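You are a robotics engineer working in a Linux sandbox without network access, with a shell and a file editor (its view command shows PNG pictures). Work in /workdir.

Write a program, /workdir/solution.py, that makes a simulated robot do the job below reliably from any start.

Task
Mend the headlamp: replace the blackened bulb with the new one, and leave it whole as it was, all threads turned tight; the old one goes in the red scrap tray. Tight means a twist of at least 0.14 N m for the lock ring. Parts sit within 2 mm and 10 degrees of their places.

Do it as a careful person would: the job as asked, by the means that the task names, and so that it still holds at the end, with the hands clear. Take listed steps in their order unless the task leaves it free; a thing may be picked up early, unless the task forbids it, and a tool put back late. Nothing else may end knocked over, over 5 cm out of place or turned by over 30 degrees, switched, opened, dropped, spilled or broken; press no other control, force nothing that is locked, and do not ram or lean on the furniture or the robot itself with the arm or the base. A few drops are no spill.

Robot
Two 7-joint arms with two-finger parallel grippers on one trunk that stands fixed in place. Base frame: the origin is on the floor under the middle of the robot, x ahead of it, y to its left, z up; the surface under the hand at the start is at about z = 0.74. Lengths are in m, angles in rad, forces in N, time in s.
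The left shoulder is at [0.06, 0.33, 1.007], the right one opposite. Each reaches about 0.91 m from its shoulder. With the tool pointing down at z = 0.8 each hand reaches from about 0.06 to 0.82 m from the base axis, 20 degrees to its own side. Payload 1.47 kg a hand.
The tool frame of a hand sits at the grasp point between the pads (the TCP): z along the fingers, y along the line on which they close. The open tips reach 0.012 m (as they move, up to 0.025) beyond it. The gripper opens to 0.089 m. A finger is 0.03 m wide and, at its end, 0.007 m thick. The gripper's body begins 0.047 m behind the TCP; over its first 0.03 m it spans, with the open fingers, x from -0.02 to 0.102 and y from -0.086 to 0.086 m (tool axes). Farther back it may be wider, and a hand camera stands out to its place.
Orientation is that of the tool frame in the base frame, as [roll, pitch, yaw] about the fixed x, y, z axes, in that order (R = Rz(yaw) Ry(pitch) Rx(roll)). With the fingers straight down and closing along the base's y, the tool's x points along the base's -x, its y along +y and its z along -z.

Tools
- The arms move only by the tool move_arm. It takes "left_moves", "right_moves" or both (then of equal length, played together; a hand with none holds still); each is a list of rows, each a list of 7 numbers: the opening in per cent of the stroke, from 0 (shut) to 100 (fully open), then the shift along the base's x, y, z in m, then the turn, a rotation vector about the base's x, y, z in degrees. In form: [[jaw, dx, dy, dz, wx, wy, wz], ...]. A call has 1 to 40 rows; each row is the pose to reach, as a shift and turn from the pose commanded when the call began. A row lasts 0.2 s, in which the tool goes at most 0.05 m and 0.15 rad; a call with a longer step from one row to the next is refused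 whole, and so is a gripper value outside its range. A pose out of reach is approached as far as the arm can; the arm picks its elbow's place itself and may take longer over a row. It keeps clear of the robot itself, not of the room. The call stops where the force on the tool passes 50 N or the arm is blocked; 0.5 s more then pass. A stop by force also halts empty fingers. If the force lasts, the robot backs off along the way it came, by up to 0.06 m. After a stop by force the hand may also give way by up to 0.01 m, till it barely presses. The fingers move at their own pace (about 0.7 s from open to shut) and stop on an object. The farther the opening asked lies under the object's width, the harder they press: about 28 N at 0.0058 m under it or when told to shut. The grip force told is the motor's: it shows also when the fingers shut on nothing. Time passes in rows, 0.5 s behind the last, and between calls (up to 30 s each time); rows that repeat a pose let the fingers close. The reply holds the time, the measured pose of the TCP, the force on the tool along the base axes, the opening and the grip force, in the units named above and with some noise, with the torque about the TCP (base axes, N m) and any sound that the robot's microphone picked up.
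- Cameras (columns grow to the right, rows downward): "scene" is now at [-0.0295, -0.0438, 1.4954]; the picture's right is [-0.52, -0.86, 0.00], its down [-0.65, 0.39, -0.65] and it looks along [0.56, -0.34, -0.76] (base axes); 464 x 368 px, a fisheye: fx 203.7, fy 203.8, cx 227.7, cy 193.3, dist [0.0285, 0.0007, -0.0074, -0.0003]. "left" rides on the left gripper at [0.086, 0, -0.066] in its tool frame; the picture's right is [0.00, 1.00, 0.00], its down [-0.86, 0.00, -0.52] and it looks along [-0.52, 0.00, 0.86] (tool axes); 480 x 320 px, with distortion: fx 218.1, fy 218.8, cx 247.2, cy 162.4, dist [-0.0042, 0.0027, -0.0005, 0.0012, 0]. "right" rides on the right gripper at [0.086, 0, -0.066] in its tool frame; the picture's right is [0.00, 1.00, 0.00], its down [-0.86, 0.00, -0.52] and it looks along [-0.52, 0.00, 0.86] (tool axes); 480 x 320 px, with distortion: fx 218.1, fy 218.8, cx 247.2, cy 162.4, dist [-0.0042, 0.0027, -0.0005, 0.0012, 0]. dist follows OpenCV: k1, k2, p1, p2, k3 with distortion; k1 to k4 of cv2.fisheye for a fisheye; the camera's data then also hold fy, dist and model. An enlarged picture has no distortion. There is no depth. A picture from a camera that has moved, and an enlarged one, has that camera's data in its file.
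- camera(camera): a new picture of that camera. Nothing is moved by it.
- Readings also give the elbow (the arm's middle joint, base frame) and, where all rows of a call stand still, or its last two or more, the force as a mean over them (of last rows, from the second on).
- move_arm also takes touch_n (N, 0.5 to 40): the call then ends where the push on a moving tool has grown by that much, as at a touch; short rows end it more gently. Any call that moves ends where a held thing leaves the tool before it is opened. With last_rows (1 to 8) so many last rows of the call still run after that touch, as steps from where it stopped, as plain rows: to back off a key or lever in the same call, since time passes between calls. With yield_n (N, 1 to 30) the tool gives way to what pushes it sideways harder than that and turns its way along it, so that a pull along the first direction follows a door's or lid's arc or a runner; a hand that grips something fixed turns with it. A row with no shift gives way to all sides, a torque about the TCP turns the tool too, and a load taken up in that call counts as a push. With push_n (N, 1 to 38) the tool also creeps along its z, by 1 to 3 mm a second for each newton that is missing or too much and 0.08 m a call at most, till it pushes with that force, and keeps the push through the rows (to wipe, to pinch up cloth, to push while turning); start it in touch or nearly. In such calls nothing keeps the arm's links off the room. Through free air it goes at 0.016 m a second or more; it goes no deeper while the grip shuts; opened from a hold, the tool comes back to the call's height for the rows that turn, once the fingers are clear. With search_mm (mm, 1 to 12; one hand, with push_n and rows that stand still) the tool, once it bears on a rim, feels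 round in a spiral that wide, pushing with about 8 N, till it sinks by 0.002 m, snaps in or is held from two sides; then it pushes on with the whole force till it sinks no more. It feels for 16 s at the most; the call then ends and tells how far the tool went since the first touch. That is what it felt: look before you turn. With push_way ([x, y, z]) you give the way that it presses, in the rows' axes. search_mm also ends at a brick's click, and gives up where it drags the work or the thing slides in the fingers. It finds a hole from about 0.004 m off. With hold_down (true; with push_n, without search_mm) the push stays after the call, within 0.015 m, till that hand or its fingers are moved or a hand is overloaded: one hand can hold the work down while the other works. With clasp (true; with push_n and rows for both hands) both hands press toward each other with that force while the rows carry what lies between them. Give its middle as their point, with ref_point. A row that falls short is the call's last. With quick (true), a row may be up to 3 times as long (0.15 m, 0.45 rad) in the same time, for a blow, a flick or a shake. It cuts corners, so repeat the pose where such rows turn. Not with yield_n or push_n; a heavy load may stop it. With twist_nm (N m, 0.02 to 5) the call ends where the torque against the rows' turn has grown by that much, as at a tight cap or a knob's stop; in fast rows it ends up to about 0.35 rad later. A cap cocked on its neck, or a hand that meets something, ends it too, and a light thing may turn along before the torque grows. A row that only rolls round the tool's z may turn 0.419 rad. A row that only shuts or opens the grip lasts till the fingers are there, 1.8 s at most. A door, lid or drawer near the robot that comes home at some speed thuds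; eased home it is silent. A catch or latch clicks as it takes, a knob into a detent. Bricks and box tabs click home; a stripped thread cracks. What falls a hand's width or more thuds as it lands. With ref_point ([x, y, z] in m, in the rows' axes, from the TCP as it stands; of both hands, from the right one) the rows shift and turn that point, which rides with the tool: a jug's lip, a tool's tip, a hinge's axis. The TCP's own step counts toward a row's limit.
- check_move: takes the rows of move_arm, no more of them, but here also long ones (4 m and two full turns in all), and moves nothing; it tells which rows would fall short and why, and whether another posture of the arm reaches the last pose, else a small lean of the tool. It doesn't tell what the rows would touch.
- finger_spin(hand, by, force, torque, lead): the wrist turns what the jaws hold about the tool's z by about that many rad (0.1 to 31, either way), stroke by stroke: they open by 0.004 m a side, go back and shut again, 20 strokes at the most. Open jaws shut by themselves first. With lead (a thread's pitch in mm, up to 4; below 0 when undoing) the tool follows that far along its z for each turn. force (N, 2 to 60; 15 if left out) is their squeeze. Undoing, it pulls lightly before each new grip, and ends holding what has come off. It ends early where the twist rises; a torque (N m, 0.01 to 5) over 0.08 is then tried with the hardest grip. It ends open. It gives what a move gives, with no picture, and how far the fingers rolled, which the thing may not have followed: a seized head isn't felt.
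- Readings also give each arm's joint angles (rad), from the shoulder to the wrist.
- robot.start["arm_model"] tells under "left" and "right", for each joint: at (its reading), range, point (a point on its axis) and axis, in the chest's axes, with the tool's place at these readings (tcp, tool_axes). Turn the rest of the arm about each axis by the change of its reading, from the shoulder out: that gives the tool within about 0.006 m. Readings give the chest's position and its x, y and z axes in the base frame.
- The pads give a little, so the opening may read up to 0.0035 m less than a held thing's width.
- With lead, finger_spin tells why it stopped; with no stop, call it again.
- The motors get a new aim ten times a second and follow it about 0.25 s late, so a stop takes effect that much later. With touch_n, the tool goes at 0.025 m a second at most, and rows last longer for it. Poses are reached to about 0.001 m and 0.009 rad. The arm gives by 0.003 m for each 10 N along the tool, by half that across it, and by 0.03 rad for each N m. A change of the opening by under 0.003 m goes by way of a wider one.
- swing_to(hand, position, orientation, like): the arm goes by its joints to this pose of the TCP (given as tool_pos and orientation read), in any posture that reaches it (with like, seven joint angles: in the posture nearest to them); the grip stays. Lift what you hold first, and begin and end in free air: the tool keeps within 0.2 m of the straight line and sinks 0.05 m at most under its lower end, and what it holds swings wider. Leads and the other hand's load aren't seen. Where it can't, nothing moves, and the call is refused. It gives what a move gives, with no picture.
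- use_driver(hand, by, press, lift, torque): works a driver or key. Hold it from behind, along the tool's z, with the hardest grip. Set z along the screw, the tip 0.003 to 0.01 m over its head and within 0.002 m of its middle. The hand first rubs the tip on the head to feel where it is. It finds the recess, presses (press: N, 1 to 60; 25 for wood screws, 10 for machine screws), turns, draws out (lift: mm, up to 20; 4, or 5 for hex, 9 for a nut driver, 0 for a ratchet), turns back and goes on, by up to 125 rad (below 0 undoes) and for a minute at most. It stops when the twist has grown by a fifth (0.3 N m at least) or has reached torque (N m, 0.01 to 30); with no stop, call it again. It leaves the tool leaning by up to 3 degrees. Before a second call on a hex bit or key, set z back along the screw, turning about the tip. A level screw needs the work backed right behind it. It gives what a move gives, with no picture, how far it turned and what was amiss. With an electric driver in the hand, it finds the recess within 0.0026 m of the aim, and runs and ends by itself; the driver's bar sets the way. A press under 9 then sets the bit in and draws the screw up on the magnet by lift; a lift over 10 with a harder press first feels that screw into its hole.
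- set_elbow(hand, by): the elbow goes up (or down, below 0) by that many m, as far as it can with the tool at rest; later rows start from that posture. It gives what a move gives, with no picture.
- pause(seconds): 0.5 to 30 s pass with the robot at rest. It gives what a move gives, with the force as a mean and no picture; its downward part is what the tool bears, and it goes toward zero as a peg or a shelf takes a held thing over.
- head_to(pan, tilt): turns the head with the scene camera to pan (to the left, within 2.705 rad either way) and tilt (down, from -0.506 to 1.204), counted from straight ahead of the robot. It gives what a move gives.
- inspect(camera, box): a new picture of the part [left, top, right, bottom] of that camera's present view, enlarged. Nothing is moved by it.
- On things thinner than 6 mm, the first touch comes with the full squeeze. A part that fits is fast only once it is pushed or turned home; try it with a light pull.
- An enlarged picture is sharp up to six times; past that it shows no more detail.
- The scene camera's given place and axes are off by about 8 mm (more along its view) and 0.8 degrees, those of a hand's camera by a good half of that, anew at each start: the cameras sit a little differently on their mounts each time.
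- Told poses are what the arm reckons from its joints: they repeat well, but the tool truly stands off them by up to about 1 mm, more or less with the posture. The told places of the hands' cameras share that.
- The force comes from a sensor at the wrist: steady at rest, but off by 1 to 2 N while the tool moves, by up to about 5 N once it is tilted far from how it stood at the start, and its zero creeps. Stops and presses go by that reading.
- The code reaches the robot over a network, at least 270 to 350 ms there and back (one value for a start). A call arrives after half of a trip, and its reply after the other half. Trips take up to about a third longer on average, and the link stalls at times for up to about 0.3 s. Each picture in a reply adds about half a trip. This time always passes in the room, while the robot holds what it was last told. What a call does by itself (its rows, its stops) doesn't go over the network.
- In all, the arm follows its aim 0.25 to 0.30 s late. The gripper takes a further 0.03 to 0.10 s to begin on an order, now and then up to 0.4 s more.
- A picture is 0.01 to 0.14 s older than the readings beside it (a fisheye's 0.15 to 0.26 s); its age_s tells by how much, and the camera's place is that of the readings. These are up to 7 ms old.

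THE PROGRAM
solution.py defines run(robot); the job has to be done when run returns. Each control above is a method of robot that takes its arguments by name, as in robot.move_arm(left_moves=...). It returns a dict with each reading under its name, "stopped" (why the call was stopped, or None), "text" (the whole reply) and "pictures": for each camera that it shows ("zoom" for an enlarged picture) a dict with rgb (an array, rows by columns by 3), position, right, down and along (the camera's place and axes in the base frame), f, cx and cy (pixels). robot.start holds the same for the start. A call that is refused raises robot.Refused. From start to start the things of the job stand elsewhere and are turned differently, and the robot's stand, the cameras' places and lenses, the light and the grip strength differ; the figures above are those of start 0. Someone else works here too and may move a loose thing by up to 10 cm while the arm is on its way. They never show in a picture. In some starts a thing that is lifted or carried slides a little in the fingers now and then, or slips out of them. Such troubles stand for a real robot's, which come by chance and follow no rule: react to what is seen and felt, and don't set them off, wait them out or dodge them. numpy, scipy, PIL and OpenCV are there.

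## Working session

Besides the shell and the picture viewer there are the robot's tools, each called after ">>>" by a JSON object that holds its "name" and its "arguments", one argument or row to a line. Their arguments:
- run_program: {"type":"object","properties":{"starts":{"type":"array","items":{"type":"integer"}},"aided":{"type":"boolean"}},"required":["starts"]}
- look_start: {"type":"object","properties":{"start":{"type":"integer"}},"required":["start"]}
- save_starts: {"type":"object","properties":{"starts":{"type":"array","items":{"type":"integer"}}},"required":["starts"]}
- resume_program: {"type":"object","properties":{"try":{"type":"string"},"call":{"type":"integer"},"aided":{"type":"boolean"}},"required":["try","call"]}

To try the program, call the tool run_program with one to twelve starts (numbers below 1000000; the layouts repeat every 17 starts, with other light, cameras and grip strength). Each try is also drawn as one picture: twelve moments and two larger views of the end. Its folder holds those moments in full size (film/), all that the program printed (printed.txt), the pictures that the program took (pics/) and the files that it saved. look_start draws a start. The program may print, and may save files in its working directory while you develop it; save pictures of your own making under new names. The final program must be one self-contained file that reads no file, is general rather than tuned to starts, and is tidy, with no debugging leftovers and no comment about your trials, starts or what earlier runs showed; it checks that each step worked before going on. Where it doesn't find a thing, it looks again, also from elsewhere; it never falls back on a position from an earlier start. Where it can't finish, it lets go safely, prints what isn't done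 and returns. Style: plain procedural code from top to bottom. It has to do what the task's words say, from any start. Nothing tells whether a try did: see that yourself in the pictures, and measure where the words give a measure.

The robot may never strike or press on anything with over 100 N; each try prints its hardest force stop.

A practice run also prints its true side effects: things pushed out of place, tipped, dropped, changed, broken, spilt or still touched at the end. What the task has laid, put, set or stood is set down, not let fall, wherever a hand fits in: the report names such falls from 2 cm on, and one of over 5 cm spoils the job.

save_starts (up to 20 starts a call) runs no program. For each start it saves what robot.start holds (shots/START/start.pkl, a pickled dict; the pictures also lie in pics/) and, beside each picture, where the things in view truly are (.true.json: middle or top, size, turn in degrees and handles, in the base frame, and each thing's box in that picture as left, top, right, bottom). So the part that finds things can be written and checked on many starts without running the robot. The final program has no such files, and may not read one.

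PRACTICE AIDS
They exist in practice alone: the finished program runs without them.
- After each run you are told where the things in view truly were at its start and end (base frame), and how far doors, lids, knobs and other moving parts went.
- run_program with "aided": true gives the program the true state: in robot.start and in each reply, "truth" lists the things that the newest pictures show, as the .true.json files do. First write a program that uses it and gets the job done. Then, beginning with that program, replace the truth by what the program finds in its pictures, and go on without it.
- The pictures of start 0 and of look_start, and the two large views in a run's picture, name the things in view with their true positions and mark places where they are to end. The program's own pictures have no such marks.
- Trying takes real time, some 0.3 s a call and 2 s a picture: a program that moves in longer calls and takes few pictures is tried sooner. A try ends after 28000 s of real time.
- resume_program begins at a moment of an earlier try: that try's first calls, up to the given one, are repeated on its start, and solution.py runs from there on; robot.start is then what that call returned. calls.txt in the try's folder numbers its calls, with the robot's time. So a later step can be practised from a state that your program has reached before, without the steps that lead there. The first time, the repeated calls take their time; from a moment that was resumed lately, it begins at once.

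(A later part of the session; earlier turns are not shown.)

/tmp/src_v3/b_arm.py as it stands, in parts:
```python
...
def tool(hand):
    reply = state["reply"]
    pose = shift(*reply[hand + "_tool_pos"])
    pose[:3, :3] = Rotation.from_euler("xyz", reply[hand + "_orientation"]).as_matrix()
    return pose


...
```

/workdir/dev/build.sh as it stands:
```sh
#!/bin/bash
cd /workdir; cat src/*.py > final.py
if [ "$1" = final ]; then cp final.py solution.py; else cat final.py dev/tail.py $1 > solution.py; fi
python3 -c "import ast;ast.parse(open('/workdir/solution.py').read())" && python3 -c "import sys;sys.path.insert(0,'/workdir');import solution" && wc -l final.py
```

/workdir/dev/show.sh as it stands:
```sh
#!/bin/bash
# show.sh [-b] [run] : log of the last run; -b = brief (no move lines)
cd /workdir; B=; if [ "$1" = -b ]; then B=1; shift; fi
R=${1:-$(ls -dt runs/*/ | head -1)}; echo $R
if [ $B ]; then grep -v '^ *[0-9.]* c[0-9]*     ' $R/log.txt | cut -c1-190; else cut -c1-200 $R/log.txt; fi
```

```bash
cd /workdir && F='s/tilt /t/; s/q3 [-0-9]* //; s/ st [0-9]*//; s/roll [0-9]* //; s/stopped in row/STOP/'; dev/show.sh runs/031_start36 | awk '/> tighten/{n++} n>=3{print}' | awk '/> work_on boot/{exit} {print}' | grep -v seconds | sed "$F" | cut -c1-135 | head -32;  dev/show.sh runs/031_start36 | grep -A1 'plan ring' | grep tool | cut -c1-150; echo; dev/show.sh runs/031_start60 | awk '/> work_on ring/{n++} n>=2{print}' | awk '/> work_on boot/{exit} {print}' | grep -v seconds | sed "$F" | cut -c1-135 | awk '/> grasp/{q=1} /> measure_in_hand/{q=0} /> release/{q=1} !q||/LOCATE|!!|plan/{print}' | head -150
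```

```text
1070.5 c412 > tighten right 0.0
1078.9 c413     r 38 {'push_n': 4, 'twist_nm': 0.08} [659.6 -50.3 866.9] t0.6@174 yaw 54.3 q7 145 w 54.9 F [ 1.2 -0.8  4.6] Mz 0.020   
1078.9 c413 > wind_back right -1
1080.8 c414     r 2  [659.6 -50.3 866.8] t0.5@178 yaw 54.3 q7 145 w 71.7 F [-0.3 -0.3  0.2] Mz -0.010   
1089.2 c415     r 38  [659.  -49.5 864.6] t0.3@128 yaw -3.5 q7 -137 w 71.7 F [-0.8 -0.7  0. ] Mz 0.000   
1090.7 c416     r 3  [660.1 -50.2 866.8] t0.4@45 yaw -3.1 q7 -138 w 71.7 F [-0.6 -0.4  0.4] Mz 0.000   
1092.4 c417     r 2  [660.2 -49.9 867.2] t0.4@33 yaw -3.1 q7 -138 w 54.9 F [-0.6 -0.2  0.3] Mz 0.000   
1101.6 c418     r 40 {'push_n': 4, 'twist_nm': 0.08} [660.1 -49.9 866. ] t0.4@162 yaw 159.1 q7 46 w 54.9 F [-1.9 -0.7  3.2] Mz 0.020   
1106.5 c419     r 20 {'push_n': 4, 'twist_nm': 0.08} [660.2 -49.8 865.2] t0.3@78 yaw 60.4 q7 138 w 54.9 F [-1.6 -0.9  3.5] Mz 0.020   
1106.5 c419 > wind_back right -1
1107.9 c420     r 2  [660.1 -49.8 863.3] t0.3@78 yaw 60.4 q7 138 w 71.7 F [-0.5 -0.4  0.3] Mz -0.010   
1116.4 c421     r 38  [660.5 -50.5 863.5] t0.3@87 yaw -3.2 q7 -138 w 71.7 F [-0.4 -0.6  0.8] Mz 0.000   
1117.8 c422     r 3  [659.2 -49.4 864. ] t0.2@-64 yaw -3.3 q7 -138 w 71.7 F [-0.2 -0.4  0.3] Mz -0.010   
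1119.8 c423     r 2  [659.3 -49.9 864.2] t0.1@-42 yaw -3.4 q7 -138 w 54.9 F [-1.2 -3.   0.8] Mz 0.010   
1122.3 c424     r 40 {'push_n': 4, 'twist_nm': 0.08} [659.5 -49.5 864. ] t0.1@-79 yaw -40.2 q7 -104 w 54.9 F [-0.7 -1.9  0.5] Mz -0.090
1122.3 c424 > snug right 0.0
1124.0 c425     r 4  [659.5 -49.4 864. ] t0.1@-81 yaw -42.7 q7 -102 w 54.9 F [-0.1 -0.6  0.4] Mz 0.120   
1129.6 c429     r 4  [659.5 -49.4 864. ] t0.1@-84 yaw -45.7 q7 -99 w 54.9 F [-0.3 -0.4  0.4] Mz 0.130   
1135.2 c433     r 4  [659.6 -49.4 864. ] t0.1@-87 yaw -48.5 q7 -96 w 54.9 F [-0.1 -0.3  0.5] Mz 0.170   
1140.8 c437     r 4  [659.6 -49.3 863.9] t0.1@-90 yaw -51.5 q7 -93 w 54.9 F [-0.5 -0.4  0.7] Mz 0.190   
1146.3 c441     r 4  [659.6 -49.3 863.9] t0.2@-115 yaw -54.6 q7 -90 w 54.9 F [-0.6 -0.3  0.4] Mz 0.230   
1150.2 c444   -> 0.20333333333333334
1152.1 c445     r 5  [659.6 -49.3 863.9] t0.2@-112 yaw -51.2 q7 -94 w 54.9 F [-0.7 -0.1  0.5] Mz -0.220   
1156.0 c448 > snug right 0.0
1157.7 c449     r 4  [659.6 -49.3 863.9] t0.3@-124 yaw -53.5 q7 -91 w 54.9 F [-0.1 -0.3  0.4] Mz 0.200   
1163.2 c453     r 4  [659.6 -49.3 863.9] t0.3@-146 yaw -56.2 q7 -89 w 54.9 F [ 0.  -0.4  0.4] Mz 0.240   
1167.1 c456   -> 0.21333333333333335
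1167.1 c456 > release right
1168.5 c457     r 2  [659.6 -49.4 863.9] t0.2@-79 yaw -56.9 q7 -88 w 70.5 F [-0.4  0.1  0.6] Mz -0.010   
1170.6 c458     r 6  [659.3 -49.6 903.7] t0.2@-79 yaw -56.9 q7 -89 w 70.5 F [-0.5 -0.4  0.4] Mz 0.000   
1170.6 c458 > find ring
1170.6 c458 > examine ring False
 152.8 c80   plan right tool [660.1 -50.1 865. ] tilt 0.0@60 yaw -120.0 slant 0 w 55 goal [500.   70.  755.2] tilt 0.0@0 yaw 20.0 0.4s
 499.9 c204   plan right tool [501.3  69.2 763.1] tilt 0.0@81 yaw 90.0 slant 0 w 55 goal [660.1 -49.9 857.1] tilt 0.0@0 yaw 172.0 2.7s
 737.2 c293   plan right tool [500.3  70.1 763.2] tilt 0.2@141 yaw 150.1 slant 0 w 55 goal [660.1 -49.9 857.1] tilt 0.0@0 yaw -128.0 1.5s
 799.4 c314   plan right tool [555.7 147.3 762.7] tilt 0.4@-43 yaw 150.1 slant 0 w 55 goal [660.1 -49.9 857.1] tilt 0.0@0 yaw -128.0 1.5s
1014.0 c388   plan right tool [500.3  70.  763.1] tilt 0.1@179 yaw 130.0 slant 0 w 55 goal [660.1 -49.9 857.1] tilt 0.0@0 yaw -68.0 1.5s

 658.3 c254 > work_on ring
 658.3 c254 > plan ring
 658.3 c254   plan left tool [569.9 229.9 763.3] t0.3@107 yaw -70.1 slant 0 w 55 goal [660.5  50.8 857.2] tilt 0.0@0 yaw 172.0 1.1s
 676.3 c257 LOCATE ring 1 1 [570.2 230.  754.7] t0.2@124 yaw 9.9 sup 0.76 moved [ 0.3  0.1 -0. ] [ 0.1 -0.  -0. ] 0.2s
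 709.2 c273 LOCATE ring 5 3 [544.2 164.2 911.4] t1.5@-25 yaw 0.0 sup 0.08  1.8s
 709.2 c273 LOCATE ring 293 3 [542.3 208.7 921.3] t119.5@-155 yaw -4.5 sup 0.10  12.2s
 734.1 c281 LOCATE ring 4 3 [551.9 183.8 754.4] t0.2@42 yaw 0.0 sup 0.86  1.3s
 734.1 c281 > plan ring
 734.1 c281   plan left tool [551.9 183.8 762.9] t0.2@42 yaw -117.7 slant 0 w 55 goal [660.5  50.8 857.2] tilt 0.0@0 yaw 172.0 0.9s
 742.0 c284 LOCATE ring 1 1 [552.3 184.  754.4] t0.2@61 yaw -47.7 sup 0.81 moved [0.5 0.2 0. ] [-0.  -0.1 -0. ] 0.2s
 765.2 c294 > measure_in_hand left
 765.2 c295 LOCATE ring 4 1 [659.9  49.7 917.2] t1.5@84 yaw 171.8 sup 0.80 moved [ 0.1 -1.7  1.4] [-1.5 -0.  -0.3] 0.8s
 765.2 c295   in hand [-1.5 -0.1 -7.3] t1.3@-2 yaw 70.0
 770.3 c298 > lower left 4
 771.8 c299     l 3  [660.6  51.7 918.2] t1.1@-83 yaw 101.8 q7 -55 w 54.8 F [-0.2  0.3 -0.4] Mz 0.020   
 774.5 c300     l 9 {'touch_n': 6} [660.3  52.2 879.6] t1.0@-84 yaw 101.8 q7 -55 w 54.8 F [-0.1  0.4 -0.2] Mz 0.020   
 776.0 c301     l 3  [659.3  52.  879.8] t1.5@-86 yaw 102.3 q7 -54 w 54.8 F [ 0.1  0.3 -0.4] Mz 0.020   
 779.5 c302     l 28 {'touch_n': 4} [660.2  50.8 867.9] t1.4@-86 yaw 102.3 q7 -54 w 54.8 F [ 1.1 -2.7  0.7] Mz 0.020 STOP 13 (left hand
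 779.5 c302   over 3.4
 779.5 c302 > tighten left 0.03
 785.7 c303     l 21 {'push_n': 4, 'twist_nm': 0.08} [660.4  50.9 867.5] t1.2@-177 yaw -1.5 q7 -151 w 54.8 F [-2.9 -1.3  3. ] Mz 0.040 
 785.7 c303 > wind_back left -1
 787.2 c304     l 2  [661.6  51.  866.4] t1.4@175 yaw -1.4 q7 -151 w 70.7 F [-0.1  0.4 -0.2] Mz 0.020   
 795.8 c305     l 39  [661.7  50.6 866.8] t1.6@124 yaw -52.8 q7 136 w 70.7 F [-0.3  0.2 -0.2] Mz 0.020   
 797.2 c306     l 3  [659.8  50.3 868.4] t0.1@166 yaw -52.9 q7 137 w 70.7 F [-0.2  0.2 -0.3] Mz 0.020   
 799.2 c307     l 2  [660.3  50.6 868.6] t0.2@-75 yaw -52.8 q7 138 w 54.8 F [-0.6  2.9  0.2] Mz 0.010   
 813.2 c308     l 40 {'push_n': 4, 'twist_nm': 0.08} [660.5  50.5 867.5] t0.5@83 yaw 110.2 q7 -46 w 54.8 F [-1.8  3.2  3.4] Mz 0.050   
 818.1 c309     l 20 {'push_n': 4, 'twist_nm': 0.08} [660.2  50.6 866.8] t0.3@17 yaw 11.9 q7 -137 w 54.8 F [-2.8  3.3  4.6] Mz 0.050   
 818.1 c309 > wind_back left -1
 819.9 c310     l 2  [660.2  50.6 866.8] t0.3@17 yaw 11.9 q7 -137 w 71.6 F [-0.2  0.3 -0.1] Mz 0.030   
 828.2 c311     l 37  [659.7  49.6 863.3] t0.2@-45 yaw -53.7 q7 139 w 71.6 F [ 0.1  0.2 -0.4] Mz 0.010   
 829.6 c312     l 3  [660.7  51.2 867.3] t0.3@-59 yaw -53.9 q7 138 w 71.6 F [-0.2  0.5 -0.3] Mz 0.020   
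 831.2 c313     l 2  [660.3  50.8 867.5] t0.1@36 yaw -53.5 q7 139 w 54.3 F [-3.1 -0.9  2.1] Mz 0.010   
 841.1 c314     l 40 {'push_n': 4, 'twist_nm': 0.08} [660.6  50.8 866.6] t0.1@-30 yaw -171.2 q7 29 w 54.3 F [-0.6 -0.9 -0.1] Mz 0.080 S
 841.1 c314 > snug left 0.03
 842.7 c315     l 4  [660.6  50.8 866.6] t0.1@-33 yaw -174.2 q7 27 w 54.3 F [-0.1 -0.4 -0.3] Mz 0.120   
 848.3 c319     l 4  [660.6  50.8 866.6] t0.1@-35 yaw -177.0 q7 24 w 54.3 F [ 0.1 -0.1 -0.4] Mz 0.140   
 853.9 c323     l 4  [660.6  50.8 866.6] t0.1@-39 yaw 179.9 q7 21 w 54.3 F [ 0.   0.3 -0.3] Mz 0.170   
 859.4 c327     l 4  [660.6  50.8 866.6] t0.1@-61 yaw 177.1 q7 19 w 54.3 F [ 0.1  0.3 -0.1] Mz 0.200   
 865.0 c331     l 4  [660.6  50.7 866.5] t0.1@-64 yaw 174.1 q7 16 w 54.3 F [-0.3  0.  -0.2] Mz 0.220   
 870.5 c335     l 4  [660.6  50.7 866.5] t0.1@-48 yaw 170.8 q7 13 w 54.3 F [-0.3  0.4 -0.4] Mz 0.050   
 874.5 c338   -> 0.0
 877.1 c339     l 35 {'push_n': 4, 'twist_nm': 0.08} [661.   50.  866.1] t0.1@-136 yaw 133.8 q7 -21 w 54.8 F [ 0.7  0.1 -0.3] Mz -0.010
 877.1 c339 > snug left 0.03
 878.7 c340     l 4  [660.9  50.  866.1] t0.1@-138 yaw 131.8 q7 -23 w 54.8 F [-0.3  0.1 -0.4] Mz 0.380   
 882.6 c343   -> 0.2833333333333333
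 884.5 c344     l 5  [661.   50.  866.1] t0.1@-135 yaw 134.8 q7 -21 w 54.8 F [-0.2  0.7 -0.2] Mz 0.010   
 888.4 c347 > unscrew left
 888.4 c347 > wind_back left 1
 889.9 c348     l 2  [661.   50.  866.1] t0.1@-135 yaw 134.8 q7 -21 w 70.7 F [ 0.1  0.5 -0.4] Mz 0.020   
 894.3 c349     l 18  [660.2  50.1 866.6] t0.3@127 yaw -2.7 q7 -148 w 70.7 F [ 0.   0.2 -0.6] Mz 0.020   
 895.7 c350     l 3  [660.5  51.1 865.6] t0.2@156 yaw -2.5 q7 -148 w 70.7 F [-0.1  0.4 -0.4] Mz 0.020   
 897.4 c351     l 2  [660.7  50.6 865.9] t0.3@-44 yaw -2.5 q7 -148 w 54.8 F [-0.6  0.8  2. ] Mz 0.030   
 906.0 c352     l 39  [660.6  50.3 867.8] t0.1@162 yaw -56.2 q7 137 w 54.8 F [-0.1 -0.5 -0.1] Mz 0.050   
 906.0 c352 > lift left 5
 907.6 c353     l 9 {'touch_n': 5} [660.6  50.3 867.9] t0.1@162 yaw -56.4 q7 137 w 54.8 F [-0.1  0.5 -1.4] Mz 0.050 STOP 4 (left hand):
 909.0 c354     l 3  [660.6  50.3 867.9] t0.2@-176 yaw -56.4 q7 137 w 54.8 F [-0.1  0.7 -0.6] Mz 0.060   
 909.0 c354 > wind_back left 1
 910.5 c355     l 2  [660.6  50.3 867.9] t0.2@-176 yaw -56.4 q7 137 w 71.6 F [ 0.2  0.6 -0.4] Mz 0.030   
 918.7 c356     l 37  [660.3  50.7 867.5] t0.3@-48 yaw 8.4 q7 -137 w 71.6 F [ 0.   0.3 -0.8] Mz 0.020   
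 920.2 c357     l 3  [661.4  50.2 867.9] t0.1@150 yaw 8.5 q7 -137 w 71.6 F [ 0.5  0.  -0.4] Mz 0.020   
 922.1 c358     l 2  [661.6  50.7 867.9] t0.1@150 yaw 8.5 q7 -137 w 54.8 F [ 0.   0.6 -0.4] Mz 0.020   
 930.4 c359     l 37  [660.6  50.1 869.7] t0.4@88 yaw -56.5 q7 137 w 54.8 F [ 0.5  0.1 -0.6] Mz 0.020   
 930.4 c359 > lift left 5
 933.0 c360     l 9 {'touch_n': 5} [660.7  49.8 881.5] t0.3@106 yaw -56.7 q7 137 w 54.8 F [ 0.   0.3 -0.6] Mz 0.030   
 935.1 c361     l 6  [659.9  49.9 927.8] t0.3@106 yaw -56.7 q7 138 w 54.8 F [ 0.1  0.6 -0.4] Mz 0.030   
 935.1 c361 !! tighten the ring has stopped without clamping
 935.1 c361 > recover left
 937.3 c362     l 3  [649.   55.2 928.3] t0.2@95 yaw -56.7 q7 138 w 54.8 F [-0.2  0.4 -0.5] Mz 0.020   
 938.8 c363     l 0 {'hand': 'left', 'by': 0.2} [649.1  55.2 928.3] t0.3@106 yaw -56.7 q7 138 w 54.8 F [ 0.1  0.4 -0.5] Mz 0.020   
 944.8 c364     l 26  [522.2 240.1 881.6] t0.2@-129 yaw 141.2 q7 -29 w 54.8 F [ 0.2  0.5 -0.2] Mz 0.020   
 946.6 c365     l 5  [569.8 230.5 822.4] t0.2@-61 yaw 140.7 q7 -33 w 54.8 F [ 0.2  0.7 -0.6] Mz 0.020   
 946.6 c365 > measure_in_hand left
 946.6 c366 LOCATE ring 4 1 [570.  230.5 812. ] t0.8@-22 yaw 39.9 sup 0.79 moved [-0.5  0.8 -1.5] [0.2 0.7 0.1] 0.6s
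 946.6 c366   in hand [ -0.2  -0.1 -10.4] t0.7@-149 yaw -100.8
 946.6 c366 > lower left
 949.1 c367     l 3  [569.2 230.8 819.7] t0.7@148 yaw 140.8 q7 -34 w 54.8 F [ 0.3  0.5 -0.5] Mz 0.020   
 951.9 c368     l 9 {'touch_n': 5} [569.6 229.9 780.3] t1.0@-171 yaw 140.7 q7 -34 w 54.8 F [ 0.1  0.6 -0.3] Mz 0.020   
 953.4 c369     l 3  [569.9 229.9 780.4] t0.6@149 yaw 140.7 q7 -35 w 54.8 F [ 0.1  0.4 -0.3] Mz 0.030   
 958.0 c370     l 27 {'touch_n': 3} [569.4 230.3 764.5] t0.6@149 yaw 140.7 q7 -36 w 54.8 F [ 0.2  0.1 -0.3] Mz 0.020 STOP 19 (left hand
 958.0 c370   over -1.1
 980.1 c382 LOCATE ring 4 3 [570.5 229.5 754.7] t0.3@-42 yaw 0.0 sup 0.86  1.5s
 980.1 c382 > plan ring
 980.1 c382   plan left tool [570.5 229.5 763.3] t0.3@-42 yaw -70.1 slant 0 w 55 goal [660.5  50.8 857.2] tilt 0.0@0 yaw -128.0 1.0s
 995.7 c387 LOCATE ring 1 1 [570.6 229.4 754.7] t0.1@-71 yaw 39.9 sup 0.77 moved [ 0.1 -0.2  0. ] [-0.1 -0.2 -0. ] 0.2s
1019.0 c396 > measure_in_hand left
1019.0 c397 LOCATE ring 4 1 [660.4  50.7 911.5] t0.5@84 yaw -127.9 sup 0.74 moved [ 0.  -0.1 -4.2] [-0.3  0.1  0. ] 0.5s
1019.0 c397   in hand [ -0.3  -0.  -12. ] t0.2@-46 yaw 109.8
1023.9 c400 > lower left 4
1025.3 c401     l 3  [660.4  50.  922.4] t0.1@-47 yaw 121.8 q7 -28 w 54.3 F [ 0.1  0.4 -0.6] Mz 0.020   
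1028.1 c402     l 9 {'touch_n': 6} [660.3  51.2 884.9] t0.1@-69 yaw 122.3 q7 -28 w 54.3 F [ 0.   0.5 -0.6] Mz 0.020   
1029.5 c403     l 3  [660.2  51.1 883.5] t0.1@-69 yaw 122.3 q7 -28 w 54.3 F [ 0.1  0.4 -0.2] Mz 0.020   
1033.4 c404     l 27 {'touch_n': 4} [660.1  50.8 871.7] t0.1@-148 yaw 122.3 q7 -28 w 54.3 F [-0.3  0.2  0.2] Mz 0.010 STOP 15 (left han
1033.4 c404   over 2.5
1033.4 c404 > tighten left 0.02
1041.2 c405     l 27 {'push_n': 4, 'twist_nm': 0.08} [660.3  50.6 870.9] t0.3@123 yaw -8.1 q7 -150 w 54.8 F [-4.8  2.2  3.5] Mz 0.050  
1041.2 c405 > wind_back left -1
1043.1 c406     l 2  [660.3  50.6 870.8] t0.4@136 yaw -8.1 q7 -150 w 71.6 F [ 0.2  0.6 -0.5] Mz 0.020   
1051.7 c407     l 39  [660.6  50.8 868.4] t0.4@71 yaw -60.4 q7 137 w 71.6 F [ 0.3  0.5 -0.6] Mz 0.020   
1053.2 c408     l 3  [660.9  50.6 867.6] t0.1@-22 yaw -60.5 q7 137 w 71.6 F [ 0.2  0.3 -0.5] Mz 0.020   
1055.2 c409     l 2  [660.7  50.5 867.7] t0.2@0 yaw -60.5 q7 137 w 54.8 F [-0.2  0.4 -0.6] Mz 0.020   
1066.8 c410     l 40 {'push_n': 4, 'twist_nm': 0.08} [660.2  51.  866.8] t0.2@164 yaw 102.7 q7 -46 w 54.8 F [-4.6  2.7  5.4] Mz 0.050  
1071.6 c411     l 20 {'push_n': 4, 'twist_nm': 0.08} [660.6  50.8 866.3] t0.4@59 yaw 4.4 q7 -138 w 54.8 F [-4.4  2.4  5.2] Mz 0.040   
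1071.6 c411 > wind_back left -1
1073.5 c412     l 2  [660.6  50.8 866.3] t0.3@75 yaw 4.4 q7 -138 w 70.7 F [ 0.2  0.7 -0.2] Mz 0.010   
1081.9 c413     l 38  [661.1  49.9 863.2] t0.1@90 yaw -59.3 q7 138 w 70.7 F [-0.1  0.3 -0.3] Mz 0.020   
1083.4 c414     l 3  [660.1  51.2 866.4] t0.1@-149 yaw -59.4 q7 138 w 70.7 F [ 0.   0.2 -0.4] Mz 0.000   
1085.4 c415     l 2  [660.1  51.1 866.5] t0.1@63 yaw -59.4 q7 138 w 54.8 F [ 0.1  0.5 -0.2] Mz 0.000   
1092.2 c416     l 40 {'push_n': 4, 'twist_nm': 0.08} [660.8  50.9 865.9] t0.0@117 yaw -153.3 q7 51 w 54.8 F [-0.6  0.6 -0.6] Mz -0.070 
1092.2 c416 > snug left 0.02
1093.9 c417     l 4  [660.8  50.9 865.9] t0.0@-66 yaw -155.8 q7 48 w 54.8 F [ 0.3  0.3 -0.4] Mz 0.120   
1099.4 c421     l 4  [660.8  50.9 865.8] t0.0@111 yaw -158.7 q7 46 w 54.8 F [-0.1  0.6 -0.6] Mz 0.150   
1105.0 c425     l 4  [660.8  50.9 865.7] t0.0@-72 yaw -161.6 q7 43 w 54.8 F [ 0.5  0.1 -0.4] Mz 0.150   
1110.5 c429     l 4  [660.8  50.8 865.7] t0.0@-75 yaw -164.6 q7 40 w 54.8 F [ 0.   0.  -0.2] Mz 0.220   
1116.1 c433     l 4  [660.8  50.8 865.7] t0.0@-78 yaw -167.5 q7 37 w 54.8 F [-0.3  0.2 -0.4] Mz 0.200   
1121.7 c437     l 4  [660.8  50.8 865.6] t0.0@99 yaw -170.6 q7 35 w 54.8 F [-0.1  0.1 -0.4] Mz 0.250   
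1127.3 c441     l 4  [660.9  50.8 865.6] t0.1@96 yaw -173.5 q7 32 w 54.8 F [ 0.1  0.6 -0.3] Mz 0.260   
1131.2 c444   -> 0.20333333333333337
1133.0 c445     l 5  [660.9  50.8 865.6] t0.1@100 yaw -170.5 q7 35 w 54.3 F [ 0.3  0.5 -0.5] Mz -0.230   
1137.0 c448 > snug left 0.02
1138.6 c449     l 4  [660.9  50.8 865.6] t0.1@97 yaw -172.7 q7 33 w 54.3 F [ 0.2  0.4 -0.5] Mz 0.220   
1142.5 c452   -> 0.21333333333333332
1163.3 c464 LOCATE ring 5 3 [661.   51.2 858.4] t1.0@-172 yaw 0.0 sup 0.67  1.8s
```

```bash
cd /workdir && sed -n '330,340p' runs/031_start60/calls.txt | cut -c1-200; grep -c heard runs/031_start60/log.txt; grep -h heard runs/0[23]*/log.txt | sed 's/.*heard/heard/' | sort | uniq -c; dev/show.sh -b runs/031_start60 | grep -v '> ' | sed -n '22,52p' | cut -c1-150; cat runs/031_start60/printed.txt
```

```text
330 863.4 s pause
331 865.0 s move_arm
332 866.3 s pause
333 867.6 s pause
334 868.9 s pause
335 870.5 s move_arm
336 871.9 s pause
337 873.2 s pause
338 874.5 s pause
339 877.1 s move_arm
340 878.7 s move_arm
2
     66 heard: pop 
     51 heard: snap 
 287.6 c126   plan left tool [661.2  47.4 882.4] tilt 8.1@-79 yaw 101.5 slant 8 w 18 goal [ 661.9 -215.9  768.1] tilt 64.0@100 yaw -180.0 18.8s
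 306.4 c130 LOCATE bulb 1 1 [660.4  50.4 853.4] tilt 0.2@-43 yaw -179.2 sup 0.66 moved [-0.1 -0.4 -0. ] [-0.   0.1 -0.7] 1.6s
 328.2 c141 LOCATE bulb 4 1 [ 661.7 -216.7  824.9] tilt 64.3@99 yaw 179.3 sup 0.64 moved [ 0.  -0.3 -0.7] [-0.3  0.  -0.5] 5.0s
 328.2 c141   in hand [ -0.6  -0.  -29.7] tilt 8.5@-2 yaw 79.7
 341.9 c145   over -6.9
 369.7 c159 LOCATE body 206 3 [ 655.3 -216.6  759.1] tilt 79.4@104 yaw -3.2 sup 0.53  43.5s
 369.7 c159 LOCATE bulb 60 3 [ 655.3 -216.6  759. ] tilt 79.5@104 yaw 161.1 sup 0.54  30.8s
 394.1 c161   tray [ 657.6 -216.4  744. ] tilt 0.0@0 yaw 89.9
 394.1 c161   plan left tool [804.8 288.4 770.6] tilt 16.2@-166 yaw -177.4 slant 95 w 18 goal [490.1 -99.4 754.8] tilt 79.0@-80 yaw -140.0 1.7s
 412.1 c168 LOCATE bulb 1 1 [789.  287.1 750.8] tilt 79.2@2 yaw -54.5 sup 0.54 moved [-1.5 -1.7  0.1] [-0.3  0.  -0. ] 1.2s
 434.8 c179 LOCATE bulb 4 1 [ 490.3 -100.2  815.7] tilt 79.0@-79 yaw -139.9 sup 0.61 moved [ 0.1 -0.6  3.4] [-0.1  0.5  0.6] 4.2s
 434.8 c179   in hand [ 17.6  -0.  -12.4] tilt 95.1@-179 yaw 120.1
 446.6 c183   over -0.3
 470.6 c195 LOCATE body 206 3 [ 490.2 -100.6  754.8] tilt 79.5@-81 yaw 3.0 sup 0.44  17.9s
 470.6 c195 LOCATE bulb 60 3 [ 490.1 -100.6  754.9] tilt 79.4@-80 yaw -137.3 sup 0.53  9.6s
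 470.6 c195   plan right tool [ 494.5 -129.3  769.5] tilt 54.4@-82 yaw -78.3 slant 25 w 18 goal [660.5  50.8 853.5] tilt 0.0@0 yaw -98.5 4.0s
 504.6 c198 LOCATE bulb 1 1 [ 490.3 -100.9  754.9] tilt 79.3@-81 yaw -137.3 sup 0.51 moved [ 0.2 -0.3 -0. ] [-0.1 -0.  -0.1] 1.2s
 526.8 c208 LOCATE bulb 4 1 [661.9  50.7 911.2] tilt 1.5@29 yaw -99.1 sup 0.52 moved [ 0.7 -0.1 -0.8] [-0.6  1.5 -0.5] 3.4s
 526.8 c208   in hand [ -4.3  -0.3 -33.5] tilt 26.1@3 yaw -60.4
 526.8 c209 LOCATE socket 1 1 [661.1  49.4 853.7] tilt 0.0@-92 yaw 179.9 sup 0.69 moved [ 0.6 -1.4 -0.3] [ 0.  -0.  -1.6] 0.6s
 539.4 c213   over 3.6
 539.4 c214 LOCATE bulb 4 1 [661.   49.  856.8] tilt 0.2@-55 yaw -99.6 sup 0.54 moved [ 0.2 -0.1 -0. ] [0.1 0.1 0.3] 2.9s
 539.4 c214   in hand [ -4.1  -0.3 -33.6] tilt 26.2@3 yaw -60.1
 564.7 c223 LOCATE body 5 3 [660.3  50.4 856.6] tilt 0.2@-141 yaw 0.0 sup 0.52  2.2s
 564.7 c223 LOCATE bulb 60 3 [660.3  50.4 856.6] tilt 0.1@-34 yaw -99.3 sup 0.56  10.6s
 564.7 c223   plan left tool [660.3  50.4 883.6] tilt 0.1@-34 yaw -159.3 slant 0 w 18 goal [660.5  50.8 853.5] tilt 0.0@0 yaw -178.5 6.2s
 585.3 c226 LOCATE bulb 1 1 [660.2  50.  856.6] tilt 0.2@64 yaw -99.2 sup 0.66 moved [-0.1 -0.4 -0. ] [-0.2  0.   0.2] 0.4s
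 602.0 c234 LOCATE bulb 4 1 [660.1  51.  910.7] tilt 0.6@84 yaw -178.3 sup 0.63 moved [-0.6  0.1 -0.5] [-0.5 -0.1  0.2] 1.6s
 602.0 c234   in hand [  0.6  -0.  -27.7] tilt 0.4@-23 yaw 60.0
 602.0 c235 LOCATE socket 1 1 [659.9  50.8 853.4] tilt 0.0@164 yaw 180.0 sup 0.76 moved [-0.6  0.1 -0.6] [-0.  -0.  -1.5] 0.2s
 614.6 c239   over 3.2
Setback: the ring has slipped out of the fingers
Setback: the ring has stopped without clamping
The lamp is mended; the lock ring was turned to 0.21 N m.
```

```bash
cd /workdir && cat > dev/thread.py <<'EOF'
import re,glob,sys
for R in sorted(glob.glob('/workdir/runs/0[23]*/log.txt')):
    L=open(R).read().split('\n'); prev=None; on=False; goal=None;bulb=None
    for l in L:
        m=re.search(r'plan \w+ tool.*goal .* yaw (\S+)',l)
        if m: goal=m.group(1)
        m=re.search(r'LOCATE bulb 60 3 \[\s*(\S+)\s+(\S+)\s+(\S+)\s*\] tilt (\S+)@\S+ yaw (\S+)',l)
        if m: bulb=m.group(3,4,5)
        m=re.search(r'over (\S+)',l)
        if m: over=m.group(1)
        m=re.search(r'> tighten (\w+) (\S+)',l)
        if m: on=True; tot=0; zero=float(m.group(2)); tr=[]; hand=m.group(1)[0]
        m=re.search(r'c\d+\s+[lr] (\d+) (.*?)\[.*yaw (\S+) q3 .* q7 (\S+) .* w (\S+) F .* Mz (\S+)',l)
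        if m:
            yaw=float(m.group(3)); w=float(m.group(5)); mz=float(m.group(6)); n=int(m.group(1))
            if on and w<60 and prev is not None and n>2:
                d=(prev-yaw)%360
                if n<=6 and d>180: d-=360
                tot+=d
                if 'push_n' not in l: tr.append('%.0f:%.2f'%(tot,mz-zero))
            prev=yaw
        if on and ('> release' in l or '> unscrew' in l or '!!' in l):
            on=False; print(R[14:25].ljust(11),hand,goal,'ov',over,'b',*bulb,'|',' '.join(tr),'FAIL' if 'release' not in l else '')
EOF
python3 dev/thread.py
```

```text
021_start14 r -19.7 ov 2.8 b 853.3 0.2 178.7 | 515:0.16 518:0.18 521:0.22 524:0.23 
021_start9/ l 1.0 ov 3.2 b 853.9 0.2 178.9 | 515:0.15 519:0.18 522:0.02 561:0.02 563:0.47 
027_start1/ r 172.0 ov 3.1 b 852.5 0.3 179.3 | 523:0.13 526:0.13 529:0.18 532:0.19 534:0.23 537:0.23 534:-0.22 536:0.23 
027_start13 r 172.0 ov 2.2 b 853.9 0.3 -178.2 | 523:0.13 526:0.16 529:0.17 532:0.21 534:0.23 537:0.24 540:0.24 542:0.56 540:-0.26 542:0.24 
027_start2/ r 172.0 ov 2.9 b 853.1 0.3 179.9 | 522:0.11 525:0.15 528:0.16 531:0.20 534:0.23 536:0.25 539:0.25 542:0.29 544:0.48 542:-0.22 544:0.25 
027_start3/ l 172.0 ov 3.5 b 852.9 0.2 -178.8 | 522:0.12 525:0.15 528:0.19 531:0.22 528:-0.18 530:0.22 
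027_start5/ r 172.0 ov 3.1 b 851.5 0.2 179.9 | 524:0.10 527:0.14 530:0.17 532:0.19 535:0.21 538:0.22 541:0.22 543:0.59 541:-0.24 543:0.23 
028_start0/ r 172.0 ov 3.0 b 852.8 0.3 180.0 | 525:0.12 528:0.15 531:0.18 533:0.22 530:-0.20 533:0.19 536:0.24 
028_start10 l 172.0 ov 9.2 b 852.8 0.1 -178.8 | 525:0.17 528:0.18 531:0.22 528:-0.18 530:0.19 533:0.23 
028_start4/ l 172.0 ov 3.1 b 853.4 0.2 179.0 | 523:0.13 526:0.13 529:0.19 532:0.20 534:0.23 537:0.22 540:0.25 537:-0.24 539:0.23 
028_start6/ l 172.0 ov 7.0 b 853. 0.2 -180.0 | 524:0.08 526:0.14 530:0.18 532:0.21 535:0.22 538:0.24 541:0.23 543:0.66 540:-0.25 543:0.24 
028_start7/ l 172.0 ov 4.4 b 853.3 0.3 179.2 | 520:0.09 523:0.13 526:0.15 529:0.17 532:0.22 535:0.23 531:-0.22 534:0.24 
028_start8/ l 172.0 ov 2.8 b 852.3 0.1 178.4 | 523:0.14 526:0.17 529:0.18 532:0.23 528:-0.19 531:0.22 
030_start45 l 172.0 ov 3.8 b 853.2 0.4 -179.7 | 525:0.14 527:0.17 530:0.20 533:0.22 530:-0.21 532:0.22 535:0.25 
030_start46 l 172.0 ov 2.5 b 853.2 0.2 -178.5 | 525:0.14 528:0.13 531:0.17 534:0.21 531:-0.20 533:0.22 
031_start35 r 172.0 ov 3.6 b 853.4 0.4 178.9 | 524:0.12 527:0.15 529:0.17 532:0.21 535:0.23 538:0.24 535:-0.25 537:0.25 
031_start36 r 172.0 ov 3.8 b 853.6 0.3 178.7 | 522:0.10 525:0.15 528:0.17 531:0.21 534:0.24 531:-0.21 FAIL
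031_start36 r -128.0 ov 3.4 b 853.6 0.3 178.7 | 554:0.42 551:-0.03 FAIL
031_start36 r -68.0 ov 2.6 b 853.6 0.3 178.7 | 523:0.12 526:0.13 529:0.17 532:0.19 535:0.23 531:-0.22 534:0.20 536:0.24 
031_start37 l 172.0 ov 3.4 b 853.2 0.0 -179.1 | 521:0.12 524:0.15 527:0.17 530:0.20 527:-0.17 529:0.19 532:0.23 
031_start39 r 172.0 ov 3.2 b 854. 0.1 178.6 | 524:0.14 527:0.17 530:0.19 533:0.21 529:-0.17 532:0.21 535:0.24 
031_start47 r 172.0 ov 2.7 b 853.8 0.1 179.6 | 524:0.13 527:0.16 530:0.17 533:0.21 536:0.22 538:0.25 541:0.25 543:0.52 541:-0.24 543:0.22 545:0.58 
031_start48 r 172.0 ov 4.1 b 852.5 0.4 178.1 | 524:0.11 527:0.16 530:0.19 533:0.21 530:-0.20 532:0.20 535:0.23 
031_start49 l 172.0 ov 3.4 b 853.3 0.1 179.2 | 524:0.14 526:0.16 529:0.18 532:0.22 535:0.23 532:-0.21 534:0.19 536:0.23 540:0.24 542:0.48 
031_start50 l 172.0 ov 3.2 b 853. 0.3 -178.9 | 523:0.11 526:0.13 528:0.17 531:0.19 534:0.23 536:0.23 534:-0.24 535:0.24 
031_start51 r 172.0 ov 2.9 b 853.7 0.2 -179.3 | 523:0.12 526:0.14 528:0.19 531:0.19 534:0.23 537:0.24 540:0.25 542:0.46 539:-0.25 541:0.25 544:0.56 
031_start60 l 172.0 ov 3.4 b 852.8 0.1 179.7 | 520:0.09 523:0.11 526:0.14 528:0.17 531:0.19 535:0.02 574:0.35 570:-0.02 FAIL
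031_start60 l -128.0 ov 2.5 b 852.8 0.1 179.7 | 522:0.10 525:0.13 527:0.13 530:0.20 533:0.18 536:0.23 539:0.24 536:-0.25 538:0.20 
```

```bash
cd /workdir && F='s/tilt /t/; s/q3 [-0-9]* //; s/ st [0-9]*//; s/roll [0-9]* //; s/stopped in row/STOP/'; dev/show.sh runs/021_start9 | awk '/> tighten/{n++} n>=1{print}' | sed "$F" | cut -c1-170 | head -50; ls runs/021_start9 | head -5; dev/show.sh runs/031_start60 | sed -n '/ c331 /,/ c347 /p' | sed "$F" | cut -c1-250; grep -h heard runs/031_start60/log.txt | cut -c1-30,120-
```

```text
 824.5 c301 > tighten left 0.03
 833.4 c302     l 40 {'push_n': 4, 'twist_nm': 0.08} [660.3  50.1 867.6] t0.3@10 yaw 99.8 q7 -46 w 54.5 F [-1.7  0.8  3.3] Mz 0.050   
 834.5 c303     l 1 {'push_n': 4, 'twist_nm': 0.08} [660.4  50.1 867.5] t0.3@5 yaw 95.1 q7 -50 w 54.5 F [-3.   1.2  4.7] Mz 0.050   
 839.9 c304     l 22 {'push_n': 4, 'twist_nm': 0.08} [660.2  50.  866.7] t0.4@-86 yaw -12.6 q7 -151 w 54.5 F [-1.2  0.4  3.6] Mz 0.020   
 839.9 c304 > wind_back left -1
 841.7 c305     l 2  [660.2  50.  866.7] t0.3@-83 yaw -12.6 q7 -151 w 66.8 F [0.  0.  0.2] Mz 0.020   
 850.5 c306     l 39  [660.3  49.7 864.1] t0.2@-153 yaw -63.1 q7 137 w 66.8 F [-0.1 -0.3 -0.1] Mz 0.030   
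 852.0 c307     l 3  [660.4  49.4 867.5] t0.2@-153 yaw -63.3 q7 137 w 66.8 F [-0.4  0.1  0.3] Mz 0.030   
 853.7 c308     l 2  [660.   49.1 867.6] t0.1@-153 yaw -63.3 q7 137 w 54.8 F [ 0.  -0.4  0.3] Mz 0.030   
 862.5 c309     l 40 {'push_n': 4, 'twist_nm': 0.08} [660.2  50.1 866.3] t0.1@118 yaw 101.6 q7 -45 w 54.8 F [-1.9  0.9  4.3] Mz 0.060   
 863.6 c310     l 1 {'push_n': 4, 'twist_nm': 0.08} [660.2  50.1 866.2] t0.1@80 yaw 96.9 q7 -50 w 54.8 F [-1.   1.   2.7] Mz 0.060   
 865.4 c311     l 22 {'push_n': 4, 'twist_nm': 0.08} [660.3  50.1 866.1] t0.1@93 yaw 81.9 q7 -64 w 54.8 F [0.2 0.3 0.7] Mz -0.110 STOP 5 (left hand): the torque gre
 867.1 c312     l 4  [660.3  50.1 866.1] t0.1@96 yaw 79.8 q7 -66 w 54.8 F [-0.1 -0.1  0.4] Mz 0.180   
 868.5 c313     l 0 {'seconds': 0.5} [660.3  50.1 866.1] t0.1@96 yaw 79.8 q7 -66 w 54.8 F [-0.1 -0.1  0.3] Mz 0.170   
 870.1 c314     l 4  [660.3  50.1 866.1] t0.1@93 yaw 76.6 q7 -69 w 54.8 F [-0.1  0.3  0.2] Mz 0.210   
 871.5 c315     l 0 {'seconds': 0.5} [660.3  50.1 866.1] t0.1@93 yaw 76.6 q7 -69 w 54.8 F [-0.2  0.   0. ] Mz 0.180   
 873.3 c316     l 4  [660.4  50.1 866.1] t0.1@15 yaw 73.3 q7 -72 w 54.8 F [-0.4  0.   0.3] Mz 0.050   
 874.6 c317     l 0 {'seconds': 0.5} [660.3  50.1 866.1] t0.1@15 yaw 73.3 q7 -72 w 54.8 F [-0.2  0.   0.2] Mz 0.040   
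 877.4 c318     l 18 {'push_n': 4, 'twist_nm': 0.08} [660.6  50.3 865.2] t0.0@-53 yaw 36.7 q7 -106 w 54.8 F [-0.7  0.8  1.2] Mz -0.010 STOP 10 (left hand): the torqu
 879.0 c319     l 4  [660.7  50.3 865.2] t0.1@46 yaw 34.1 q7 -109 w 54.8 F [ 0.6 -0.7  0.3] Mz 0.050   
 880.5 c320     l 0 {'seconds': 0.5} [660.7  50.3 865.2] t0.1@46 yaw 34.1 q7 -109 w 54.8 F [ 0.1 -0.4  0.4] Mz 0.030   
 882.2 c321     l 4  [661.1  50.6 865.2] t0.1@15 yaw 31.9 q7 -111 w 54.8 F [ 0.3 -0.7  0. ] Mz 0.500   
 883.6 c322     l 0 {'seconds': 0.5} [661.1  50.5 865.2] t0.1@15 yaw 31.8 q7 -111 w 54.8 F [ 0.1 -0.4  0. ] Mz 0.500   
 883.6 c322 > release left
 885.1 c323     l 2  [660.7  50.1 865. ] t0.1@-8 yaw 30.8 q7 -112 w 70.8 F [-0.2  0.1  0.1] Mz 0.020   
 887.4 c324     l 7  [660.7  50.2 905.3] t0.1@-8 yaw 30.8 q7 -113 w 70.8 F [-0.3  0.   0. ] Mz 0.030   
 887.4 c324 > find ring
 887.4 c324 > examine ring False
 888.8 c325     l 0 {'hand': 'left', 'by': 0.2} [660.7  50.2 905.6] t0.1@-8 yaw 30.8 q7 -116 w 70.8 F [-0.2  0.2  0.1] Mz 0.020   
 890.8 c326     l 5  [645.8  34.8 964.2] t0.1@14 yaw 25.5 q7 -120 w 70.8 F [-0.3 -0.4  0.1] Mz 0.030   
 895.7 c328     l 16  [671.9  40.1 964.7] t2.7@159 yaw 119.8 q7 -32 w 70.8 F [-0.2  0.2  0. ] Mz 0.020   
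 897.7 c330     l 3  [657.6  47.1 984.3] t2.7@159 yaw 119.8 q7 -32 w 70.8 F [-0.3  0.   0.3] Mz 0.030   
 901.9 c331     l 16  [657.8  74.4 984. ] t0.2@-134 yaw -144.9 q7 57 w 70.8 F [-0.3  0.1  0.1] Mz 0.030   
 903.4 c332     l 3  [672.8  68.9 964.6] t0.2@-134 yaw -144.9 q7 57 w 70.8 F [-0.1  0.2  0.2] Mz 0.030   
 903.4 c333 LOCATE ring 1 3 [659.8  49.7 857.9] t0.5@-77 yaw -0.0 sup 0.68  0.2s
 903.4 c333 > work_on boot
 903.4 c333 > plan boot
 903.4 c333   plan left tool [460.1  49.5 800.5] t0.1@-66 yaw 120.1 slant 0 goal [660.1  49.4 833.1] tilt 0.0@0 yaw 0.0 0.6s
 903.4 c333 > grasp left boot
 909.0 c334     l 16  [459.7  49.2 840.5] t0.3@-78 yaw 119.9 q7 -22 w 70.8 F [-0.1  0.2  0.1] Mz 0.030   
 910.8 c335     l 2  [459.8  49.2 840.6] t0.3@-78 yaw 120.0 q7 -22 w 46.0 F [0.1 0.2 0.3] Mz 0.030   
 910.8 c336 LOCATE boot 1 1 [460.1  49.8 739.8] t0.3@-98 yaw 0.1 sup 0.69 moved [-0.   0.2  0. ] [ 0.2 -0.1 -0. ] 0.1s
 912.8 c337     l 3  [459.8  49.2 840.5] t0.3@-78 yaw 120.0 q7 -22 w 46.0 F [-0.1  0.1  0.1] Mz 0.030   
 915.7 c338     l 8 {'touch_n': 8} [460.2  49.7 800.3] t0.3@-78 yaw 120.0 q7 -21 w 46.0 F [ 0.   0.4 -0.1] Mz 0.020   
 917.2 c339     l 3  [460.1  49.6 800.5] t0.5@-150 yaw 120.5 q7 -20 w 46.0 F [-0.4  0.2 -0.1] Mz 0.020   
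 918.7 c340     l 2  [460.1  49.6 800.3] t0.5@-150 yaw 120.5 q7 -20 w 29.6 F [-0.2  0.2  0. ] Mz 0.020   
 918.7 c340 > lift left 30
 921.4 c341     l 9 {'touch_n': 30} [460.1  49.4 812.6] t0.5@-150 yaw 120.5 q7 -20 w 29.6 F [-0.2  0.3 -0.5] Mz 0.030   
 923.6 c342     l 6  [460.4  49.5 858.4] t0.2@-120 yaw 120.4 q7 -22 w 29.6 F [-0.3  0.1 -0.3] Mz 0.030   
 925.9 c343     l 6  [407.2  86.8 938.2] t0.2@-179 yaw 120.4 q7 -26 w 29.6 F [-0.2  0.4 -0.2] Mz 0.030   
calls.txt
end.pkl
film
film.png
fit_028_boot.jpg
 865.0 c331     l 4  [660.6  50.7 866.5] t0.1@-64 yaw 174.1 q7 16 w 54.3 F [-0.3  0.  -0.2] Mz 0.220   
 866.3 c332     l 0 {'seconds': 0.5} [660.6  50.7 866.5] t0.1@-64 yaw 174.1 q7 16 w 54.3 F [ 0.   0.2 -0.3] Mz 0.200   
 867.6 c333     l 0 {'seconds': 0.5} [660.6  50.7 866.5] t0.1@-64 yaw 174.1 q7 16 w 54.3 F [0.2 0.2 0. ] Mz 0.190   
 868.9 c334     l 0 {'seconds': 0.5} [660.6  50.7 866.5] t0.1@-64 yaw 174.1 q7 16 w 54.3 F [ 0.1  0.2 -0.4] Mz 0.210   
 870.5 c335     l 4  [660.6  50.7 866.5] t0.1@-48 yaw 170.8 q7 13 w 54.3 F [-0.3  0.4 -0.4] Mz 0.050   
 871.9 c336     l 0 {'seconds': 0.5} [660.6  50.7 866.5] t0.1@-48 yaw 170.8 q7 13 w 54.3 F [-0.2  0.5 -0.2] Mz 0.030   
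 873.2 c337     l 0 {'seconds': 0.5} [660.6  50.7 866.5] t0.1@-48 yaw 170.8 q7 13 w 54.3 F [-0.3  0.4 -0.3] Mz 0.030   
 874.5 c338     l 0 {'seconds': 0.5} [660.6  50.7 866.5] t0.1@-48 yaw 170.8 q7 13 w 54.3 F [-0.2  0.3 -0.4] Mz 0.030   
 874.5 c338   -> 0.0
 877.1 c339     l 35 {'push_n': 4, 'twist_nm': 0.08} [661.   50.  866.1] t0.1@-136 yaw 133.8 q7 -21 w 54.8 F [ 0.7  0.1 -0.3] Mz -0.010 STOP 10 (left hand): the tor
 877.1 c339 > snug left 0.03
 878.7 c340     l 4  [660.9  50.  866.1] t0.1@-138 yaw 131.8 q7 -23 w 54.8 F [-0.3  0.1 -0.4] Mz 0.380   
 880.0 c341     l 0 {'seconds': 0.5} [660.9  50.  866.1] t0.1@-138 yaw 131.7 q7 -23 w 54.8 F [-0.3  0.3 -0.4] Mz 0.310   
 881.3 c342     l 0 {'seconds': 0.5} [660.9  50.  866.1] t0.1@-138 yaw 131.7 q7 -23 w 54.8 F [-0.1  0.3 -0.3] Mz 0.330   
 882.6 c343     l 0 {'seconds': 0.5} [660.9  50.  866.1] t0.1@-138 yaw 131.6 q7 -23 w 54.8 F [-0.2  0.5 -0.6] Mz 0.300   
 882.6 c343   -> 0.2833333333333333
 884.5 c344     l 5  [661.   50.  866.1] t0.1@-135 yaw 134.8 q7 -21 w 54.8 F [-0.2  0.7 -0.2] Mz 0.010   
 885.8 c345     l 0 {'seconds': 0.5} [661.   50.  866.1] t0.1@-135 yaw 134.8 q7 -21 w 54.8 F [ 0.1  0.6 -0.3] Mz 0.030   
 887.1 c346     l 0 {'seconds': 0.5} [661.   50.  866.1] t0.1@-135 yaw 134.8 q7 -21 w 54.8 F [ 0.3  0.8 -0.3] Mz 0.020   
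 888.4 c347     l 0 {'seconds': 0.5} [661.   50.  866.1] t0.1@-135 yaw 134.8 q7 -21 w 54.8 F [ 0.1  0.6 -0.3] Mz 0.020   
 107.7 c56     l 9 {'touch_n':.1  0.2 -0.5] Mz 0.010  heard: pop 
1212.1 c482     l 27 {'touch_n0.1  0.4 -1.4] Mz 0.020 stopped in row 20 (left hand): the force on the tool changed by as much as was asked; the commanded pose now lies on the row's line, as far along as the tool got heard: snap 
```

```bash
cd /workdir && cat dev/resume.py; ls runs/031_start60/snap_*; python3 - <<'EOF'
import json,glob
f=sorted(glob.glob('/workdir/shots/*/pics/*true.json'))[0]; print(f); print(open(f).read()[:700])
EOF
```

```text
# usage: resume.py RUN SNAP BODYFILE -> builds solution.py that restores the snapshot and runs body()
import sys,pickle,base64,zlib,json,subprocess,numpy as np
run,snap,body=sys.argv[1:4]
S=pickle.load(open(f'/workdir/{run}/{snap}.pkl','rb')); S['state'].pop('head',None)
import glob
lens={}
from PIL import Image
for h in ('left','right','scene'):
    f=sorted(glob.glob(f'/workdir/{run}/pics/*_{h}.json'))[-1 if h=='scene' else 0]
    p=json.load(open(f)); p={k:np.array(v) if isinstance(v,list) else v for k,v in p.items()}; p['rgb']=np.zeros_like(np.array(Image.open(f[:-5]+'.png').convert('RGB'))); lens[h]=p
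S['state']['lens']=lens
txt=f'''
import base64,zlib
def _run(r):
    global robot
    robot=r; S=_pickle.loads(zlib.decompress(base64.b64decode({base64.b64encode(zlib.compress(pickle.dumps(S)))!r})))
    things.update(S['things']); state.update(S['state']); r.r.camera(camera='left'); state['reply']=r.r.pause(seconds=0.5)
    body()
'''+open(body).read()
open('/tmp/res.py','w').write(txt); subprocess.run(['/workdir/dev/build.sh','/tmp/res.py'])
runs/031_start60/snap_007.pkl
runs/031_start60/snap_027.pkl
runs/031_start60/snap_046.pkl
runs/031_start60/snap_061.pkl
runs/031_start60/snap_067.pkl
runs/031_start60/snap_075.pkl
runs/031_start60/snap_101.pkl
runs/031_start60/snap_107.pkl
runs/031_start60/snap_113.pkl
runs/031_start60/snap_120.pkl
runs/031_start60/snap_126.pkl
runs/031_start60/snap_141.pkl
runs/031_start60/snap_147.pkl
runs/031_start60/snap_161.pkl
runs/031_start60/snap_179.pkl
runs/031_start60/snap_185.pkl
runs/031_start60/snap_195.pkl
runs/031_start60/snap_209.pkl
runs/031_start60/snap_216.pkl
runs/031_start60/snap_223.pkl
runs/031_start60/snap_235.pkl
runs/031_start60/snap_248.pkl
runs/031_start60/snap_254.pkl
runs/031_start60/snap_265.pkl
runs/031_start60/snap_267.pkl
runs/031_start60/snap_281.pkl
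runs/031_start60/snap_298.pkl
runs/031_start60/snap_302.pkl
runs/031_start60/snap_361.pkl
runs/031_start60/snap_366.pkl
runs/031_start60/snap_373.pkl
runs/031_start60/snap_382.pkl
runs/031_start60/snap_400.pkl
runs/031_start60/snap_404.pkl
runs/031_start60/snap_454.pkl
runs/031_start60/snap_464.pkl
runs/031_start60/snap_478.pkl
runs/031_start60/snap_505.pkl
/workdir/shots/0/pics/000_left.true.json
{"time_s": 0.0, "things": [{"name": "new bulb", "centre": [0.558, -0.003, 0.764], "size": [0.04, 0.035, 0.071], "yaw": 21.0, "tilt": 52, "foot_top_z": [0.721, 0.806], "box": [204, 112, 224, 143]}, {"name": "rubber boot", "centre": [0.66, -0.05, 0.859], "size": [0.064, 0.064, 0.052], "yaw": -90.0, "tilt": 0, "foot_top_z": [0.833, 0.885], "box": [171, 172, 206, 207]}, {"name": "scrap", "top": [0.66, -0.32, 0.744], "size": [0.134, 0.104], "yaw": -90.0}, {"name": "yellow marked input gear", "centre": [0.34, 0.09, 0.748], "size": [0.041, 0.041, 0.017], "yaw": -102.0, "tilt": 0, "foot_top_z": [0.74, 0.757], "box": [248, -5, 272, 17]}]}
```

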